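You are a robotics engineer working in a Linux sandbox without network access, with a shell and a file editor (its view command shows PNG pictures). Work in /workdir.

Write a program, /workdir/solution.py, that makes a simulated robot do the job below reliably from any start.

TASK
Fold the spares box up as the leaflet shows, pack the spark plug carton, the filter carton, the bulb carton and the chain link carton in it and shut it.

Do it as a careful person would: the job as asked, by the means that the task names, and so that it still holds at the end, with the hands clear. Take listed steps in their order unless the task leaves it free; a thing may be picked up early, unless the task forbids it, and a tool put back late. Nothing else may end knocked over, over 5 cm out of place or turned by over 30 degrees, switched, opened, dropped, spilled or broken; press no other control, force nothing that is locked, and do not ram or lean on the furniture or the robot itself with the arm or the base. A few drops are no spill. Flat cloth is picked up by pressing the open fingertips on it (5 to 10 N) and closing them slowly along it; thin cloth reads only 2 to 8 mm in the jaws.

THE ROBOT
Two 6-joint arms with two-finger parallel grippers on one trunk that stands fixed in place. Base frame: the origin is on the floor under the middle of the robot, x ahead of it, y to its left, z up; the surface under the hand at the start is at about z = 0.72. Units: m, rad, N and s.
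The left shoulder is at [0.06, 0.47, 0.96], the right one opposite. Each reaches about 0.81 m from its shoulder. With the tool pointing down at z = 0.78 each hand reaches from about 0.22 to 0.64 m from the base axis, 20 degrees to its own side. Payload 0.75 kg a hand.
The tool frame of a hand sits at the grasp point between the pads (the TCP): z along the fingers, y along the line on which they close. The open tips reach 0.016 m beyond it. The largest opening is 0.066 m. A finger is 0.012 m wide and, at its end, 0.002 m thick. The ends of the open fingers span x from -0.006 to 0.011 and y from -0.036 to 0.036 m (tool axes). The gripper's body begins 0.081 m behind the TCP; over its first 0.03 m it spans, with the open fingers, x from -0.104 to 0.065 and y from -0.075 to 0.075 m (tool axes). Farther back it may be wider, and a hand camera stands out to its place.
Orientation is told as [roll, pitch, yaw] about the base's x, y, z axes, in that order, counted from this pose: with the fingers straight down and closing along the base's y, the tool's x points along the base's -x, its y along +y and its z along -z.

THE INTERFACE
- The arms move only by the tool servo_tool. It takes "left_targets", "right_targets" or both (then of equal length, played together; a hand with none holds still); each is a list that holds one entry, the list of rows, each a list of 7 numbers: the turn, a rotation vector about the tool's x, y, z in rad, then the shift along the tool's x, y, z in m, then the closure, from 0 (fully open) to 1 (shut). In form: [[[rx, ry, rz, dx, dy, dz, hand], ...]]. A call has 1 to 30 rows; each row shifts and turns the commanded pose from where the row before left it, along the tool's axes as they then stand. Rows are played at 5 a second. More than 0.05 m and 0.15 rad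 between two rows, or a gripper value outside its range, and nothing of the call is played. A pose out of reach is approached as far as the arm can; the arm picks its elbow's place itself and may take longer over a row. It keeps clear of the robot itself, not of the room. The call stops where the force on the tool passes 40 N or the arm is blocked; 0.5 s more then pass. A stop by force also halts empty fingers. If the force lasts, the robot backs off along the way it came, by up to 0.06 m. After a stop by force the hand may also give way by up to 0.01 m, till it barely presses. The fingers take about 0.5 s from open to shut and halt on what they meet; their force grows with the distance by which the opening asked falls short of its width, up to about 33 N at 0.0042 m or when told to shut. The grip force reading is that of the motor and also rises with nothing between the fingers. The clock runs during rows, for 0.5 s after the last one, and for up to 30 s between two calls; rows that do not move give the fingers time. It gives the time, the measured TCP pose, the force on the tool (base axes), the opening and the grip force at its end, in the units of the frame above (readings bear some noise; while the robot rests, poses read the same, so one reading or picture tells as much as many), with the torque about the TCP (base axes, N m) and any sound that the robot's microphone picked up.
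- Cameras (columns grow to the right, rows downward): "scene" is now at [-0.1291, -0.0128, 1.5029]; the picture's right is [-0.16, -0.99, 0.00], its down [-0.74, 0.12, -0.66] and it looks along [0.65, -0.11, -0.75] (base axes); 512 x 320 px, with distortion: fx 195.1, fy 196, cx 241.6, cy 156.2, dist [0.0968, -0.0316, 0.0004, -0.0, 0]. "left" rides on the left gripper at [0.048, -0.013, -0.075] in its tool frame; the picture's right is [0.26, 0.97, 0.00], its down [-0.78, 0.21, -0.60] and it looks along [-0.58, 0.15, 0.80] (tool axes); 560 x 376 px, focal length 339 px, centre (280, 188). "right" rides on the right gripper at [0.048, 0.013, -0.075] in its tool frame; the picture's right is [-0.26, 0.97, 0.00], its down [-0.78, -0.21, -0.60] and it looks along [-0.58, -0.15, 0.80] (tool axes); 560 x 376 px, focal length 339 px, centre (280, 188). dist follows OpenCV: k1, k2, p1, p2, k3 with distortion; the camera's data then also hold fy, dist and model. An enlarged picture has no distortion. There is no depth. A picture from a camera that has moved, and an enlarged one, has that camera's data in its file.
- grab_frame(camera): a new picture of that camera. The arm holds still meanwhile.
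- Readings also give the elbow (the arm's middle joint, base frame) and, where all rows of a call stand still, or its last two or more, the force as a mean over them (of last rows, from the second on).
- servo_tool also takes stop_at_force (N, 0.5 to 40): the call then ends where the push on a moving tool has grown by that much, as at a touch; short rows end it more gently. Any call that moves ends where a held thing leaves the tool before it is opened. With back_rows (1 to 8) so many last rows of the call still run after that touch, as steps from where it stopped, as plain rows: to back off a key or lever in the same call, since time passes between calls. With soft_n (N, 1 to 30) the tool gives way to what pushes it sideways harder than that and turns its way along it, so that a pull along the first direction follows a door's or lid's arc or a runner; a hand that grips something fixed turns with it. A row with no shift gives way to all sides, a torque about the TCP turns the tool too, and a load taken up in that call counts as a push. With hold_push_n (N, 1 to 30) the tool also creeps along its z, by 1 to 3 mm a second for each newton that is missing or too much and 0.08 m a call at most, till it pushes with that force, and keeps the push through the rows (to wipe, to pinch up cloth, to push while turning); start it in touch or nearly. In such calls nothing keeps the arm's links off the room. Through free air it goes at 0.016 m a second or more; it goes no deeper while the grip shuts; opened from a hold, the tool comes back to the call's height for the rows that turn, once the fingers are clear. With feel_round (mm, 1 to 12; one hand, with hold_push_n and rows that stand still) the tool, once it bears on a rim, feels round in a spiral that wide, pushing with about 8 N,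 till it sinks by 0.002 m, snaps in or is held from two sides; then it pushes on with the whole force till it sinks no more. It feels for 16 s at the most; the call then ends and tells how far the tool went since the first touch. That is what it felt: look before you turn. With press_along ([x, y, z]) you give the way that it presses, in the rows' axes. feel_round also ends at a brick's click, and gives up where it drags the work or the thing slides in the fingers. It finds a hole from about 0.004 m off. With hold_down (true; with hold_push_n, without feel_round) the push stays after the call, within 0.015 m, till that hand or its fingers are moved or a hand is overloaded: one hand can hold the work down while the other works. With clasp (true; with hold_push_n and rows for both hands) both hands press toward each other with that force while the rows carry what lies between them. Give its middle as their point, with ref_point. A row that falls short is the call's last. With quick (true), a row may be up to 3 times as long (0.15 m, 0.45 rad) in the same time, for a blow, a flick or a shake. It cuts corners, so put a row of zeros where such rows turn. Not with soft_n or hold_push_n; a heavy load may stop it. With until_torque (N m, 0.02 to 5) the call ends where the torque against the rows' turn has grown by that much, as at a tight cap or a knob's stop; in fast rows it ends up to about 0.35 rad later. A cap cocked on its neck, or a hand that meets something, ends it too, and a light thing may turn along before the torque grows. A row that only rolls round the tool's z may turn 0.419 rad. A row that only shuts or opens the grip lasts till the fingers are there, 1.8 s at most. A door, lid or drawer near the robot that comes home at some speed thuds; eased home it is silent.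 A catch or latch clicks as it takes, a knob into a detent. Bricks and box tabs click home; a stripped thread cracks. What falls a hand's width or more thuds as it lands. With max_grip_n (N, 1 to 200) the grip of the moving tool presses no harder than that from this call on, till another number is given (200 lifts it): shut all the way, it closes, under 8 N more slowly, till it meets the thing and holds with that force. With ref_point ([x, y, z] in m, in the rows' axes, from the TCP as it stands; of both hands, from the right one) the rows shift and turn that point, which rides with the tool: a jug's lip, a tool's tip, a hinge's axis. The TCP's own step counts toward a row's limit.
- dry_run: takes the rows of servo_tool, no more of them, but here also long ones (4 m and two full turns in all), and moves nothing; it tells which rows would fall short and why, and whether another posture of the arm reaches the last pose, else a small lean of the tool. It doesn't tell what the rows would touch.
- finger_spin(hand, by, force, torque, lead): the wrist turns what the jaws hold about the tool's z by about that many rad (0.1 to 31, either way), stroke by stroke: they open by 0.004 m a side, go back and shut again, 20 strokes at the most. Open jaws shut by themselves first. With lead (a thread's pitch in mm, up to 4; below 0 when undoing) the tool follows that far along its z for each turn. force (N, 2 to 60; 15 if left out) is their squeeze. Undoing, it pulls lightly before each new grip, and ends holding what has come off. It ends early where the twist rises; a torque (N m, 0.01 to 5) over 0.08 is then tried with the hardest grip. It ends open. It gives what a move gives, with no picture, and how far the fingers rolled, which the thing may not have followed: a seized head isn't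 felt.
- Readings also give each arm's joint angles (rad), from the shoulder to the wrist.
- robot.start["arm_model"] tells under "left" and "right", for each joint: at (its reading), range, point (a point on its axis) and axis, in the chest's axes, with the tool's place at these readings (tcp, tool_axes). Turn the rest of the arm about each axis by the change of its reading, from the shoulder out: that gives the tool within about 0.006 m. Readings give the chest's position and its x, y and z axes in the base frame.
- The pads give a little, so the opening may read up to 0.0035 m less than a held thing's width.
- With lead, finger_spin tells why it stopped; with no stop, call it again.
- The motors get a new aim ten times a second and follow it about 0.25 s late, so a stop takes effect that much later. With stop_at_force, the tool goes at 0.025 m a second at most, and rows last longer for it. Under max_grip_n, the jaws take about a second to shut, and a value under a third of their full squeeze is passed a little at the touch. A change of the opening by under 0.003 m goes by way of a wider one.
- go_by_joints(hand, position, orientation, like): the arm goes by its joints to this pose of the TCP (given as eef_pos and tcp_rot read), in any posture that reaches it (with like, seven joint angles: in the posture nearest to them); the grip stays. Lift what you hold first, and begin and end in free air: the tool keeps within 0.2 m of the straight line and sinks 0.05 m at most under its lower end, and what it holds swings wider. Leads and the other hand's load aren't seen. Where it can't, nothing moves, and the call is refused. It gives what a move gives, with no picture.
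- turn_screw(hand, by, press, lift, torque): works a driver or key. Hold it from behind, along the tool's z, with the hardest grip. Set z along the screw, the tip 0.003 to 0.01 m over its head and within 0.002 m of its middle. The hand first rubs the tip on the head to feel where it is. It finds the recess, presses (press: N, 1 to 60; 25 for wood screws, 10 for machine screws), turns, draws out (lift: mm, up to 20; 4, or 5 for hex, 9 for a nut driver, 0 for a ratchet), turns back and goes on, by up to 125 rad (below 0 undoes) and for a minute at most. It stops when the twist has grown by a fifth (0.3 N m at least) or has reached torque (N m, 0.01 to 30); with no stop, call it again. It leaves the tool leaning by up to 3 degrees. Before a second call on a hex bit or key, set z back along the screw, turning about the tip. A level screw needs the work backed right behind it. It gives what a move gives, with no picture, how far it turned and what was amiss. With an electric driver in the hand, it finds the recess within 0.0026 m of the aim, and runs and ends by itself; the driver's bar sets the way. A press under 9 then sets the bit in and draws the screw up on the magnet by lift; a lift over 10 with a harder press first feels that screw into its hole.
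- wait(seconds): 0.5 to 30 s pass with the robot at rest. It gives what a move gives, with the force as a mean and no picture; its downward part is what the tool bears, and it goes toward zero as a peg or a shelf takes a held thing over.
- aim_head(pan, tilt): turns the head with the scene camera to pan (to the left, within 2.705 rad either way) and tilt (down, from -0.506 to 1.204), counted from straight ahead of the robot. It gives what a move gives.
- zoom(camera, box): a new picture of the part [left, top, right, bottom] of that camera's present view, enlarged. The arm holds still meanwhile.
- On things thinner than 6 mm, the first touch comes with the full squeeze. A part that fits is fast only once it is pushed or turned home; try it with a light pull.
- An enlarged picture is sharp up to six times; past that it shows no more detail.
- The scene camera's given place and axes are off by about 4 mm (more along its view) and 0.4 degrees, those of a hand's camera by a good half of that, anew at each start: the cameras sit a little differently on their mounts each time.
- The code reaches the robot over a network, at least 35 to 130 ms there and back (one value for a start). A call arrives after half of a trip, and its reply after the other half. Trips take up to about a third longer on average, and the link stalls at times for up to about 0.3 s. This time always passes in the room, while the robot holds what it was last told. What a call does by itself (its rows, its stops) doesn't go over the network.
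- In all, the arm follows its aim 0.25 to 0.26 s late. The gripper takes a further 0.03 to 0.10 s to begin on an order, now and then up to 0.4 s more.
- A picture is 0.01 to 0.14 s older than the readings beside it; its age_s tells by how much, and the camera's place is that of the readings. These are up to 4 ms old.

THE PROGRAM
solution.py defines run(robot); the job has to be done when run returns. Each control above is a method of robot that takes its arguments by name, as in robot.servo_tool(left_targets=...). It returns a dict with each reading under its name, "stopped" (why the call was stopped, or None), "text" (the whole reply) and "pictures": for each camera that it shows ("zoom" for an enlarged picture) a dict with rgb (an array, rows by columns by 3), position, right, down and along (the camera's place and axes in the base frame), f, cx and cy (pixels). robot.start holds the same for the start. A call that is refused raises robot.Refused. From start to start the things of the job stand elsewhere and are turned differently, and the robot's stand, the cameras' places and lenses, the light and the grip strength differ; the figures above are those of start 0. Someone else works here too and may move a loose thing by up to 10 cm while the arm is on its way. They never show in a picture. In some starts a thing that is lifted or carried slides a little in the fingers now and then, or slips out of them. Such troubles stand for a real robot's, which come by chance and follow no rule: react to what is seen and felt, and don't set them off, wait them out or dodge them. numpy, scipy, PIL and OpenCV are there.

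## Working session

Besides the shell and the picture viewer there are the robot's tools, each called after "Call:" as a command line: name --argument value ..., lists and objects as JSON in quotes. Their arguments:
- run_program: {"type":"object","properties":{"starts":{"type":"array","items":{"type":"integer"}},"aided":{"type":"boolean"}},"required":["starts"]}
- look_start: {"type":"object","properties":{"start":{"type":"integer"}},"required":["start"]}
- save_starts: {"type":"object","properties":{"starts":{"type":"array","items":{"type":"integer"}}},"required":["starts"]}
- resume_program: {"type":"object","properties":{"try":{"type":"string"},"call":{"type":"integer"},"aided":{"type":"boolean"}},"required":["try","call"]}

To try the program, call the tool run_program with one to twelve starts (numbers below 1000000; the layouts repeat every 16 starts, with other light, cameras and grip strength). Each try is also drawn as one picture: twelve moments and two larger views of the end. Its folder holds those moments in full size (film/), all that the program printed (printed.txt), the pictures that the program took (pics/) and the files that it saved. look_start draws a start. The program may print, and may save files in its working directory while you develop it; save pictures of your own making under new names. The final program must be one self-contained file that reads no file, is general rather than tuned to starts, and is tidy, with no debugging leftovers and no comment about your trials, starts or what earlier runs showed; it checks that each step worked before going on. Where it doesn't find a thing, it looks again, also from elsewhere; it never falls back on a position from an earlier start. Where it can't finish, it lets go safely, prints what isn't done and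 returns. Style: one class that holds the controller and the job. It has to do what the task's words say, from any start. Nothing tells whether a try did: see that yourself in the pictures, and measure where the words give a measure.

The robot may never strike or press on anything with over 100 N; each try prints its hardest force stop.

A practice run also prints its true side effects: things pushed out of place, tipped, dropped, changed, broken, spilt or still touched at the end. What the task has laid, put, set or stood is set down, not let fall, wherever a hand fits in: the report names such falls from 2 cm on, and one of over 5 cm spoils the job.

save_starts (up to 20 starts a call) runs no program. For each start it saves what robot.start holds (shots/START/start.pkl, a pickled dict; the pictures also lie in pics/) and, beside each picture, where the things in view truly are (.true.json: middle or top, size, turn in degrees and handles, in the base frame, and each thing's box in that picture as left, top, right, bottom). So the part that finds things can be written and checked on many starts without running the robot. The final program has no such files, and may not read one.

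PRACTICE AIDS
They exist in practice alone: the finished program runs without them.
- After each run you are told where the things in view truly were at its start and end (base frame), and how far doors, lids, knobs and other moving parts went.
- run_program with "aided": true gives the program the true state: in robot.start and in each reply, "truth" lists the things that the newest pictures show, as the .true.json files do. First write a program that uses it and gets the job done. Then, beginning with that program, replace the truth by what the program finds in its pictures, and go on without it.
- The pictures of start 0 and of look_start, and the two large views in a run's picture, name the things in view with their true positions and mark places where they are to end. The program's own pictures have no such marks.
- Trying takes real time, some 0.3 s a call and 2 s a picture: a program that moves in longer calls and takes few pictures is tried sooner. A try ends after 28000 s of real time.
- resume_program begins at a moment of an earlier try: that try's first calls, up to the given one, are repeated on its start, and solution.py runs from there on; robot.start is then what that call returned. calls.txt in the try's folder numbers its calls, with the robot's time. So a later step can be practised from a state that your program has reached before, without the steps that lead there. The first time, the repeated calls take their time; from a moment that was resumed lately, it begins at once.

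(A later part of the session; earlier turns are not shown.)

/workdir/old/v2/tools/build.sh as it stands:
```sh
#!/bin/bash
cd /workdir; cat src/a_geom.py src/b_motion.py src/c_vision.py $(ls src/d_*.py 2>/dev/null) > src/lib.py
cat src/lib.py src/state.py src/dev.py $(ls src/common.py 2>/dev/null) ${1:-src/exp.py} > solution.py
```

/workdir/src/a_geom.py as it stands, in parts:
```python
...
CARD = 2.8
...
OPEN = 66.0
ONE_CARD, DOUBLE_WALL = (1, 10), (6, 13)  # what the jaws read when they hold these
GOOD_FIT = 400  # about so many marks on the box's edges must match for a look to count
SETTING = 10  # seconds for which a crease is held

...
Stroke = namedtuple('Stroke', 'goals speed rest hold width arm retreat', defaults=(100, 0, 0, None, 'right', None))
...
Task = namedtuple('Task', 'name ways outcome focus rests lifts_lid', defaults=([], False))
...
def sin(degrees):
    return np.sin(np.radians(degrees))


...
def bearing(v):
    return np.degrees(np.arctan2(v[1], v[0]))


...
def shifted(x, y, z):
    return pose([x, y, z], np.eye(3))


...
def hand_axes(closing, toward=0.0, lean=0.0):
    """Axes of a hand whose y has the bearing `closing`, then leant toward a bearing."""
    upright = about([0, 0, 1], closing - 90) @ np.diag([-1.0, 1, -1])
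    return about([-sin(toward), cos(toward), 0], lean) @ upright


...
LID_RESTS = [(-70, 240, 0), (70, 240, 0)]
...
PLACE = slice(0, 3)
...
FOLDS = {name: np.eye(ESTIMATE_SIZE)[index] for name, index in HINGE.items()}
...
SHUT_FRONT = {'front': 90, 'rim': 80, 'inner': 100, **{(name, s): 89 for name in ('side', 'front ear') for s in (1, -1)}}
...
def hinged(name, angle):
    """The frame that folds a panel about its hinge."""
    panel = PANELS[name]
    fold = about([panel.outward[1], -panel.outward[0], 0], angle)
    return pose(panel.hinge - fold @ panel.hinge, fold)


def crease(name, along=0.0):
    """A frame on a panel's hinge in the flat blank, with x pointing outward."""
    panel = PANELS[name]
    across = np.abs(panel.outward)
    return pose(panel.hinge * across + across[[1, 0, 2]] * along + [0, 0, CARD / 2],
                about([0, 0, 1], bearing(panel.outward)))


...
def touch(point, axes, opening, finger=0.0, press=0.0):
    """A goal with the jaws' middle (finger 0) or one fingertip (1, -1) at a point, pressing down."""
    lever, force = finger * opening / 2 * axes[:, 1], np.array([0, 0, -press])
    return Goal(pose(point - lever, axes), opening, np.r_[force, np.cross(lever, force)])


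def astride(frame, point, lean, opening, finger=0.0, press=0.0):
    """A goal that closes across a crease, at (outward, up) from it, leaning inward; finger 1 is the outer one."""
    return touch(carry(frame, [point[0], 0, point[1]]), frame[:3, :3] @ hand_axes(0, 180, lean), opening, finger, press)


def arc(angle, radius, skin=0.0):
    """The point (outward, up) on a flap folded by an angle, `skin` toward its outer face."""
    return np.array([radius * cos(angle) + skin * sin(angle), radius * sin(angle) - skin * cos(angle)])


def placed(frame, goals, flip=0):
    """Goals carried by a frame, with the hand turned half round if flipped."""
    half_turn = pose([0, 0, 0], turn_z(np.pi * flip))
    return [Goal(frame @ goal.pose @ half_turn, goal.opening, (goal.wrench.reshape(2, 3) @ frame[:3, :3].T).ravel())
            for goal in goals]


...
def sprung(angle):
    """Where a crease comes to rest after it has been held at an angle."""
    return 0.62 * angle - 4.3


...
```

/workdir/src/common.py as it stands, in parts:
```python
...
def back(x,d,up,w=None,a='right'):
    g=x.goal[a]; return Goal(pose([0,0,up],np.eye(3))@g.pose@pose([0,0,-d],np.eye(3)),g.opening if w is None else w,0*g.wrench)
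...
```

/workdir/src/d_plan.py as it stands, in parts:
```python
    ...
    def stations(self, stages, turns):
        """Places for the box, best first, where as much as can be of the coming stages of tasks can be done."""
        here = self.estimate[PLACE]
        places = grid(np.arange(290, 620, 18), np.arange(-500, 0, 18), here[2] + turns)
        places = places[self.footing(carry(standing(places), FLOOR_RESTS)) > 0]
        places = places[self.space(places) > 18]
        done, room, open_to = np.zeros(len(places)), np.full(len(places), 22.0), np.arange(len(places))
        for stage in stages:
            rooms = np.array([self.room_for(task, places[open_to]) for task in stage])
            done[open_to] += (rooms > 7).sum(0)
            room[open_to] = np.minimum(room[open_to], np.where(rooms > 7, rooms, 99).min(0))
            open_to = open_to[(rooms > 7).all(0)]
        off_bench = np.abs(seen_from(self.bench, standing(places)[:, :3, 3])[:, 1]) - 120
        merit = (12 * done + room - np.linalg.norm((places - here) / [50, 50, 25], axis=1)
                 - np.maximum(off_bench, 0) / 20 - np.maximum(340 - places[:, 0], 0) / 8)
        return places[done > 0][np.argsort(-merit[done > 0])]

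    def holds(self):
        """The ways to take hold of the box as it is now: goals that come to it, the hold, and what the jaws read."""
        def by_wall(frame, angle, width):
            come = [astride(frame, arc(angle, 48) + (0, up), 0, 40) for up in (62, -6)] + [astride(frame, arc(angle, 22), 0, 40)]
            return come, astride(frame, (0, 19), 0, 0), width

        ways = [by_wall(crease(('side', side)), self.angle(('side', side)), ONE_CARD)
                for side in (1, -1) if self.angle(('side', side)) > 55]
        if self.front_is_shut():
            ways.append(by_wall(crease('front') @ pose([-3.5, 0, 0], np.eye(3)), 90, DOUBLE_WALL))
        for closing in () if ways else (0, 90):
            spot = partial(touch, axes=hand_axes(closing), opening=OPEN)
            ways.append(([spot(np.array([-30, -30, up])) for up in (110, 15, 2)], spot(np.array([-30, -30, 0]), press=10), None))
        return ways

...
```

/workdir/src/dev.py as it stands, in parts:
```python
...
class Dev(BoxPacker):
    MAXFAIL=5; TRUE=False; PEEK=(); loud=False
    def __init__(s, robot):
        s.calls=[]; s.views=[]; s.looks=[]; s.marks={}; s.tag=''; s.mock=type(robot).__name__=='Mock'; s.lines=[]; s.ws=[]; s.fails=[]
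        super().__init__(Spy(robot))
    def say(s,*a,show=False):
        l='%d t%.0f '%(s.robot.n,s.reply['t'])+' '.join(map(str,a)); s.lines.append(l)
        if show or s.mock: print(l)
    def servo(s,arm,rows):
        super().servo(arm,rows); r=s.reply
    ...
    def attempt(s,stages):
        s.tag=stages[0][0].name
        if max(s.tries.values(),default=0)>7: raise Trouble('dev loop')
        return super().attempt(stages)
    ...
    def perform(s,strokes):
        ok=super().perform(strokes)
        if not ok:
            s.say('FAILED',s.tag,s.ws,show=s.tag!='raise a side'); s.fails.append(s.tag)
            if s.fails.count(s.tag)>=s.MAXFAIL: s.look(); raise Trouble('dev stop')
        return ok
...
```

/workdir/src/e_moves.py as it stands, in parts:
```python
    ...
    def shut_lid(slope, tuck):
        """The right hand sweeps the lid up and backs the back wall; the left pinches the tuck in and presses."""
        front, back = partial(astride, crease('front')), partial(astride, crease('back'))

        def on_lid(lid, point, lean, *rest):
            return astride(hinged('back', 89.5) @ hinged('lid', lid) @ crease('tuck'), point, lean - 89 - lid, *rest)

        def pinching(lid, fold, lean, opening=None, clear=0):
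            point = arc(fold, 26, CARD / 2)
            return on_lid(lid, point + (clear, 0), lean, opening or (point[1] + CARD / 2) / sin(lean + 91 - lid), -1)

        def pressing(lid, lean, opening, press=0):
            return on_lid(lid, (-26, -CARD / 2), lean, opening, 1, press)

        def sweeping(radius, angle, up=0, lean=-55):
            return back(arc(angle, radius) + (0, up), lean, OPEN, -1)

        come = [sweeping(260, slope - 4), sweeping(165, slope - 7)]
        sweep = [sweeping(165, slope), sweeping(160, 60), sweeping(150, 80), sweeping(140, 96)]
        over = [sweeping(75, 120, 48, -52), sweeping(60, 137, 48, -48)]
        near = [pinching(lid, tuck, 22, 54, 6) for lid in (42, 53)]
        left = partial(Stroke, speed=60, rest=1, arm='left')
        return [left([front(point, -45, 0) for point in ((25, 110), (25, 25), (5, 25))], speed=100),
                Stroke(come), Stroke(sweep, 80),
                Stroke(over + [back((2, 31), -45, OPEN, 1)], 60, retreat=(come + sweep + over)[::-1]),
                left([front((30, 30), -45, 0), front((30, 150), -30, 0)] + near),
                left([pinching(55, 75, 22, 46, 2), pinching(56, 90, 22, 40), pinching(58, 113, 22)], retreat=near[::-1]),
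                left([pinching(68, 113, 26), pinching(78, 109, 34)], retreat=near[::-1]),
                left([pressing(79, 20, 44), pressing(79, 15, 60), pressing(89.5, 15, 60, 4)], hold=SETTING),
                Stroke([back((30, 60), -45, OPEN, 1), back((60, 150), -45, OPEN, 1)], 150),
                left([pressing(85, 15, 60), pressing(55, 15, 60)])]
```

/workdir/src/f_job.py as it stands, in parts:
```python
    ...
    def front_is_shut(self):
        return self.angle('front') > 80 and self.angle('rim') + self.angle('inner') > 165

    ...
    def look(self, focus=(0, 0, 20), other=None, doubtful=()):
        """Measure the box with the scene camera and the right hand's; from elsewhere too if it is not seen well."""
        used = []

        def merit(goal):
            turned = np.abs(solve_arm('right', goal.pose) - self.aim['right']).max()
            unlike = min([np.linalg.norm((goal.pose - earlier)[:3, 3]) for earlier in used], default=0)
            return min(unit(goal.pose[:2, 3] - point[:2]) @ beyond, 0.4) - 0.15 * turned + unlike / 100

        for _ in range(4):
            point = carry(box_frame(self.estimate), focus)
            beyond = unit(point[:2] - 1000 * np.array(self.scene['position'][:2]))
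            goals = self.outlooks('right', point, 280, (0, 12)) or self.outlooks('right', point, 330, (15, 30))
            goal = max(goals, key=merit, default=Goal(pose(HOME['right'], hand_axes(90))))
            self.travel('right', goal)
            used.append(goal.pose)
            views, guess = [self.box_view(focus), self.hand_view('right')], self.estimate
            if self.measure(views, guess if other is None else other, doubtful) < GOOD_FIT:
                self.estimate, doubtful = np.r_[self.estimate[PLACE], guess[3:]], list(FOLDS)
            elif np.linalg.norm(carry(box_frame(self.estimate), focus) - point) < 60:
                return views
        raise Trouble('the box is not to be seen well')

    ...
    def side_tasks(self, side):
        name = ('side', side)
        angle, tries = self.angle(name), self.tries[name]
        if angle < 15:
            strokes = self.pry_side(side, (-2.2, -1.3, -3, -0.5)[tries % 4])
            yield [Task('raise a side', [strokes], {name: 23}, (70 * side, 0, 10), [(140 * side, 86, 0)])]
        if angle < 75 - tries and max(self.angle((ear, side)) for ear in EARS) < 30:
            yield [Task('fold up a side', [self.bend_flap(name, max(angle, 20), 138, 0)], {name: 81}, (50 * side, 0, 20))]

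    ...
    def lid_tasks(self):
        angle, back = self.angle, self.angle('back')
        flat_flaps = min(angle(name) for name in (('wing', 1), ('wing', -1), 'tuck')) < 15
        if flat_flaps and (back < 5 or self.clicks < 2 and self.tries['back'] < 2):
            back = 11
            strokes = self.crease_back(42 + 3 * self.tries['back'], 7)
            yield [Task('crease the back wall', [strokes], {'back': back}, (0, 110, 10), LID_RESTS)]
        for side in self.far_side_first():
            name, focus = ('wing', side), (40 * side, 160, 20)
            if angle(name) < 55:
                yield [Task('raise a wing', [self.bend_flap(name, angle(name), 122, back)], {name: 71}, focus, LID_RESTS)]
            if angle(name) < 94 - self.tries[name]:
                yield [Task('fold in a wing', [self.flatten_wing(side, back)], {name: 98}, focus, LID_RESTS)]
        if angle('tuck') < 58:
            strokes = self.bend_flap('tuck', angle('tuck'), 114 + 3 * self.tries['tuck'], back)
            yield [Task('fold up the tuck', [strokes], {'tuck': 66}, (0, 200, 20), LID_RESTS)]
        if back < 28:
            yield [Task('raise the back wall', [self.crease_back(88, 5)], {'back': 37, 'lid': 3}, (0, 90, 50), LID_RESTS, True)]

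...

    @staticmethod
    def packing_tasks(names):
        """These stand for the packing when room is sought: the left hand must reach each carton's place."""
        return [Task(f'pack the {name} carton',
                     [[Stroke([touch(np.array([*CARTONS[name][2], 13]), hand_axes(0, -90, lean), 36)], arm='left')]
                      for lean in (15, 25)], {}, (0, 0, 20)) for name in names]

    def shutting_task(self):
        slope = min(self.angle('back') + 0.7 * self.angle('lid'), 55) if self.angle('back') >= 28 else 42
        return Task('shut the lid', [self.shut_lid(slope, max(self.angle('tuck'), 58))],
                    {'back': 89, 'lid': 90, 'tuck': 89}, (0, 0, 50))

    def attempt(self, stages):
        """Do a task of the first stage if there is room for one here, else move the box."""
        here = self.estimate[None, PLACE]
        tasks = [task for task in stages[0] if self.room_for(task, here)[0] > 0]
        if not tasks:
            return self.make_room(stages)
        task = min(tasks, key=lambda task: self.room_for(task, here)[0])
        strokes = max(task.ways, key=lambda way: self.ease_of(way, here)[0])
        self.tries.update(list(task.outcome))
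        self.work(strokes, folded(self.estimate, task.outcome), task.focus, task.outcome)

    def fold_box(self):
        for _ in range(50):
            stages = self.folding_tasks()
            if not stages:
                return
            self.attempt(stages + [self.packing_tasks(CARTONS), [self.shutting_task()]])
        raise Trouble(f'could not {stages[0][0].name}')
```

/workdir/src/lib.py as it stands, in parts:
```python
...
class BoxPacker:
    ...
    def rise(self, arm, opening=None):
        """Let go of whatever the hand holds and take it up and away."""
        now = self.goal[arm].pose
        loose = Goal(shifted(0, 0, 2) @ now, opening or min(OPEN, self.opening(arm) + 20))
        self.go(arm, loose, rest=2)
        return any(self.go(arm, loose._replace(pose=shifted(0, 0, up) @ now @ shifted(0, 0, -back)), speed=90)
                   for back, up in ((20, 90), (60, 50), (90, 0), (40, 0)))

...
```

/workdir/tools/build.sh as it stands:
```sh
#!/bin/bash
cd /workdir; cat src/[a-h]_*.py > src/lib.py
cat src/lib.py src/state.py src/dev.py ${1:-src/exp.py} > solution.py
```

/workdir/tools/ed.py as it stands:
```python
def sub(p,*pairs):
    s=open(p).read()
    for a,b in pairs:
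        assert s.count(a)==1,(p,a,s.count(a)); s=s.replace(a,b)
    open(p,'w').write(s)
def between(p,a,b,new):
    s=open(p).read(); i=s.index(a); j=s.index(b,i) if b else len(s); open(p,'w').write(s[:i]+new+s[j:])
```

```bash
cd /workdir && cat > tmp/e.py <<'E'
import sys; sys.path.insert(0,'tools')
from ed import *
between('src/e_moves.py','    @staticmethod\n    def pry_side','    @staticmethod\n    def fold_ear','''    @staticmethod
    def pry_side(side, span):
        """Push a flat back ear's edge with one fingertip, set the other in the slit beside it, and roll it up with its side."""
        at = partial(astride, crease(('side', side), 86))
        caught = -43 / 34
        return [Stroke([at((57, 110), -7, span, 1), at((57, 14), -7, span, 1)], 150),
                Stroke([at((57, -1), -7, span, 1), at((43, -1.2), -6.5, span, 1, 2)], 40),
                Stroke([at((36, -1.2), -2, span, 1, 5), at((35 - span, 0), -0.5, span, -1, 18)], 10, rest=1),
                Stroke([at((-7, 0), 0, 34, caught, 18)], 150, rest=3, width=(39.3, 52)),
                Stroke([at((-7, 0.4), 20, 34, caught, 16), at((-7, 1.4), 55, 34, caught, 10)], 50),
                Stroke([at((-7, 2.4), 53, 60, -1), at((-11, 30), 45, OPEN, -1), at((-11, 100), 0, OPEN, -1)])]

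    @staticmethod
    def bend_flap(name, angle, top, back):
        """Grip a side, a wing or the tuck by its free edge and fold it to `top`, from where it springs back."""
        frame, length = flap(name, back)
        angle, grip = (0, 40) if angle < 15 else (angle, max(angle, 50))

        def under(fold, opening, out=0, gap=0, up=0):
            return astride(frame, arc(fold, length) + arc(grip, out - BITE, CARD / 2 + gap) + (0, up), grip - 90, opening, 1)

        come = [under(angle, 38, 36, 8, 80), under(angle, 38, 36, 8), under(angle, 36, 12, 8), under(angle, 32, 2, 4)]
        shut = [under(fold, BITE * np.tan(np.radians(grip - fold)) + slack) for fold, slack in ((angle, 8), ((angle + grip) / 2, 3))]
        bend = [holding(name, 0, fold, press=5) for fold in np.linspace(grip + 8, top, 7)]
        unbend = [holding(name, 0, fold) for fold in np.linspace(top, sprung(top), 4)[1:]]
        return [Stroke(come), Stroke(shut + [holding(name, back, grip)], 45, rest=3, width=ONE_CARD),
                Stroke(bend, 60, hold=SETTING, width=ONE_CARD), Stroke(unbend + leaving(name, back, sprung(top)), 75)]

    @staticmethod
    def flatten_wing(name, back, press):
        """With one fingertip pinning the lid, lay a standing wing down with the other: it then rests leaning inward."""
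        at = partial(astride, flap(name, 0)[0])

        def pushing(fold, radius, force=press):
            reach = arc(fold, radius, CARD / 2) - (-46, 1.8)
            return at((-46, 1.4), bearing(reach), np.linalg.norm(reach), -1, force)

        come = [at(point, 6, OPEN, -1) for point in ((-36, 120), (-36, 10 + 127 * sin(back)), (-46, 4 + 127 * sin(back)), (-46, 2))]
        push = [pushing(100, 32), pushing(125, 32), pushing(150, 30), pushing(168, 28)]
        return [Stroke(come), Stroke([at((-46, 1.4), 6, OPEN, -1, press - 6)], rest=1),
                Stroke(push, 50, rest=2, hold=SETTING),
                Stroke([pushing(140, 28, 26), pushing(100, 28, 18), at((-46, 2), 15, OPEN, -1), holding(name, 0, 95, 40)]),
                Stroke([holding(name, 0, 95)] * 3 + leaving(name, back, 95))]

''')
between('src/e_moves.py','    @staticmethod\n    def shut_lid',None,'') if False else None
sub('src/e_moves.py',
('''    @staticmethod
    def shut_lid(slope, tuck):''','''    @staticmethod
    def press_tabs(press):
        come = [touch(np.array([0, -65, height]), hand_axes(0), OPEN) for height in (110, 60, 52)]
        return [Stroke(come), Stroke([touch(np.array([0, -65, 50]), hand_axes(0), OPEN, 0, press)], rest=2), Stroke(come[::-1])]

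    @staticmethod
    def shut_lid(slope, tuck):'''),
('''partial(astride, crease('back'))

        def on_lid(lid, point, lean, *rest):
            return astride(hinged('back', 89.5) @ hinged('lid', lid) @ crease('tuck'), point, lean - 89 - lid, *rest)
''','''partial(astride, crease('back'))
        slide = 6  # the sweep pushes the box so far forward, against the left hand

        def on_lid(lid, point, lean, *rest):
            frame = shifted(0, -slide, 0) @ hinged('back', 89.5) @ hinged('lid', lid) @ crease('tuck')
            return astride(frame, point, lean - 89 - lid, *rest)
'''),
('''        def sweeping(radius, angle, up=0, lean=-55):
            return back(arc(angle, radius) + (0, up), lean, OPEN, -1)
''','''        def sweeping(radius, angle):
            return back(arc(angle, radius), -55, OPEN, -1)
'''),
('''sweeping(150, 80), sweeping(140, 96)]
        over = [sweeping(75, 120, 48, -52), sweeping(60, 137, 48, -48)]
''','''sweeping(150, 80), sweeping(125, 86), sweeping(92, 95)]
'''),
('''Stroke(over + [back((2, 31), -45, OPEN, 1)], 60, retreat=(come + sweep + over)[::-1]),''','''Stroke([back((1 - slide, 35), -45, OPEN, 1)], 60, retreat=(come + sweep)[::-1]),'''),
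('''left([pinching(55, 75, 22, 46, 2), pinching(56, 90, 22, 40), pinching(58, 113, 22)], retreat=near[::-1]),
                left([pinching(68, 113, 26), pinching(78, 109, 34)], retreat=near[::-1]),
                left([pressing(79, 20, 44), pressing(79, 15, 60), pressing(89.5, 15, 60, 4)], hold=SETTING),''',
'''left([pinching(57, 76, 22, 46, 1), pinching(60, 96, 22, 40), pinching(62, 119, 22)], retreat=near[::-1]),
                left([pinching(71, 119, 27), pinching(79, 116, 34)], retreat=near[::-1]),
                left([pressing(80, 20, 44), pressing(80, 15, 60), pressing(89.5, 15, 60, 4)], hold=SETTING,
                     retreat=[pressing(55, 15, 60)]),'''))
sub('src/a_geom.py',
('''def placed(frame, goals, flip=0):''','''def flap(name, back):
    """The frame at the middle of a flap's crease, with the back wall raised by an angle, and the flap's length."""
    along, length = {'side': (0, 47.6), 'wing': (199, 39.4), 'tuck': (0, 38.7)}[name if name == 'tuck' else name[0]]
    return hinged('back', back) @ crease(name, along), length


def holding(name, back, fold, opening=0, out=0, press=0):
    """A goal with the jaws over the free edge of a flap that is folded by an angle."""
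    frame, length = flap(name, back)
    return astride(frame, arc(fold, length - BITE + out), fold - 90, opening, 0, press)


def leaving(name, back, fold):
    """Goals that bring a held flap to where the box rests on its floor, and let go of it."""
    return [holding(name, back, fold, opening, out) for opening, out in ((0, 0), (30, 0), (30, 0), (30, 75))]


def placed(frame, goals, flip=0):'''),
('''SETTING = 10 ''','''BITE = 21  # how far the jaws reach over a flap's edge
SETTING = 10 '''))
sub('src/d_plan.py',('places[:, 0], 0) / 8)','places[:, 0], 0) / 4)'),('press=10), None','press=14), None'))
sub('src/f_job.py',
('self.pry_side(side, (-2.2, -1.3, -3, -0.5)[tries % 4])','self.pry_side(side, (44, 45.5, 43, 48)[tries % 4])'),
('''                self.estimate, doubtful = np.r_[self.estimate[PLACE], guess[3:]], list(FOLDS)
''','''                self.estimate = np.r_[self.estimate[PLACE], guess[3:]]
                doubtful = [name for name in FOLDS if name in doubtful or not (name in SHUT_FRONT and self.front_is_shut())]
'''),
('''        flat_flaps = min(angle(name) for name in (('wing', 1), ('wing', -1), 'tuck')) < 15
        if flat_flaps and (back < 5 or self.clicks < 2 and self.tries['back'] < 2):
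''','''        if self.front_is_shut() and self.clicks < 2 and self.tries['rim'] - self.tries['inner'] < 3:
            strokes = self.press_tabs(26 + 6 * (self.tries['rim'] - self.tries['inner']))
            yield [Task('press the tabs home', [strokes], {'rim': 80}, (0, 0, 20))]
        if back < 5 and min(angle(name) for name in (('wing', 1), ('wing', -1), 'tuck')) < 15:
'''),
('''            if angle(name) < 94 - self.tries[name]:
                yield [Task('fold in a wing', [self.flatten_wing(side, back)], {name: 98}, focus, LID_RESTS)]
''','''            if angle(name) < (90 if back < 28 else 84) - self.tries[name]:
                strokes = self.flatten_wing(name, back, min(32 + 2 * self.tries[name], 40))
                yield [Task('fold in a wing', [strokes], {name: 96}, focus, LID_RESTS)]
'''))
sub('src/dev.py',('MAXFAIL=5;','MAXFAIL=7; pries=0;'),('default=0)>7','default=0)>11'),
('''        ok=super().perform(strokes)
''','''        if s.tag=='raise a side' and s.pries<4 and not s.mock:
            s.pries+=1; ok=super().perform(strokes[:-2]); s.say('TEST PRY',strokes[0].goals[0].opening,ok,s.ws)
            if ok: s.rise('right',45)
            return False
        ok=super().perform(strokes)
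'''))
E
python tmp/e.py; cat src/exp.py; cat tools/all.sh; cat tools/ed.py
```

```text
def experiment(x):
    if STATE: x.survey=int
    x.run()
cd /workdir; export OMP_NUM_THREADS=1 OPENBLAS_NUM_THREADS=1; (python tools/mock.py ${1:-0,1,2,3,4,5,6,7} > tmp/o1 2>&1 &  python tools/mock.py ${2:-8,9,10,11,12,13,14,15} > tmp/o2 2>&1; wait); cat tmp/o1 tmp/o2 | tr -s ' ' | grep -v '^ ' | sed 's/\[ */(/g; s/ *\]/)/g' | cut -c1-300 | paste - -
def sub(p,*pairs):
    s=open(p).read()
    for a,b in pairs:
        assert s.count(a)==1,(p,a,s.count(a)); s=s.replace(a,b)
    open(p,'w').write(s)
def between(p,a,b,new):
    s=open(p).read(); i=s.index(a); j=s.index(b,i) if b else len(s); open(p,'w').write(s[:i]+new+s[j:])
```

```bash
cd /workdir && cat > tmp/e.py <<'E'
import sys; sys.path.insert(0,'tools')
from ed import *
sub('src/f_job.py',
('''        if self.front_is_shut() and self.clicks < 2 and self.tries['rim'] - self.tries['inner'] < 3:
            strokes = self.press_tabs(26 + 6 * (self.tries['rim'] - self.tries['inner']))
            yield [Task('press the tabs home', [strokes], {'rim': 80}, (0, 0, 20))]
''','''        presses = self.tries['press the tabs home']
        if self.front_is_shut() and self.clicks < 2 and presses < 3:
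            yield [Task('press the tabs home', [self.press_tabs(26 + 6 * presses)], {}, (0, 0, 20))]
'''),('self.tries.update(list(task.outcome))','self.tries.update([task.name, *task.outcome])'))
sub('src/dev.py',('default=0)>11','default=0)>13'))
E
python tmp/e.py; sh tools/build.sh; time sh tools/all.sh
```

```text
(344 -266 158) (434 -230 131) (362 -338 -31) (524 -194 113) (326 -86 185)	layout 0 t 934 cpu 54
(398 -302 108) (434 -284 225) (542 -284 108) (380 -212 189) (344 -68 180)	layout 1 t 923 cpu 49
(416 -302 114) (416 -248 24) (542 -302 114) (362 -68 186)	layout 2 t 902 cpu 48
(362 -230 115) (398 -284 106) (416 -248 223) (524 -284 106) (308 -86 187)	layout 3 t 914 cpu 43
(434 -194 132) (380 -338 -30) (542 -176 123) (362 -50 186)	layout 4 t 942 cpu 51
(434 -302 113) (380 -410 -31) (542 -266 122) (344 -86 221) (362 -122 176)	layout 5 t 969 cpu 50
(524 -302 127) (416 -302 127) (434 -302 226) (506 -248 100) (326 -104 217) (326 -104 181)	layout 6 t 978 cpu 50
(344 -284 166) (416 -302 112) (416 -248 22) (542 -302 112) (344 -68 184)	layout 7 t 907 cpu 68
(416 -302 111) (344 -284 3) (560 -338 102) (344 -68 183)	layout 8 t 934 cpu 57
(434 -248 121) (362 -320 -14) (524 -212 112) (326 -104 184)	layout 9 t 887 cpu 47
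(344 -158 153) (416 -230 117) (344 -266 -9) (524 -230 108) (344 -68 180)	layout 10 t 913 cpu 45
(434 -176 139) (380 -338 -32) (524 -212 112) (344 -68 184)	layout 11 t 940 cpu 50
(362 -302 122) (398 -356 104) (434 -356 230) (560 -356 104) (344 -122 185)	layout 12 t 918 cpu 46
(416 -230 115) (344 -302 -20) (542 -212 115) (326 -104 187)	layout 13 t 905 cpu 45
(344 -266 157) (434 -230 130) (380 -356 -32) (524 -212 112) (344 -68 184)	layout 14 t 962 cpu 64
(362 -212 144) (434 -212 135) (380 -356 -27) (542 -194 117) (344 -68 180)	layout 15 t 923 cpu 73
real	7m9.150s
user	12m39.694s
sys	1m1.398s
```

```bash
cd /workdir && sed -i "s/TRUE=False; PEEK=();/TRUE=False; PEEK=('shut the lid',);/" src/dev.py && sh tools/build.sh && mkdir -p old/r061 && cp src/*.py old/r061/
```

```text
(no output)
```

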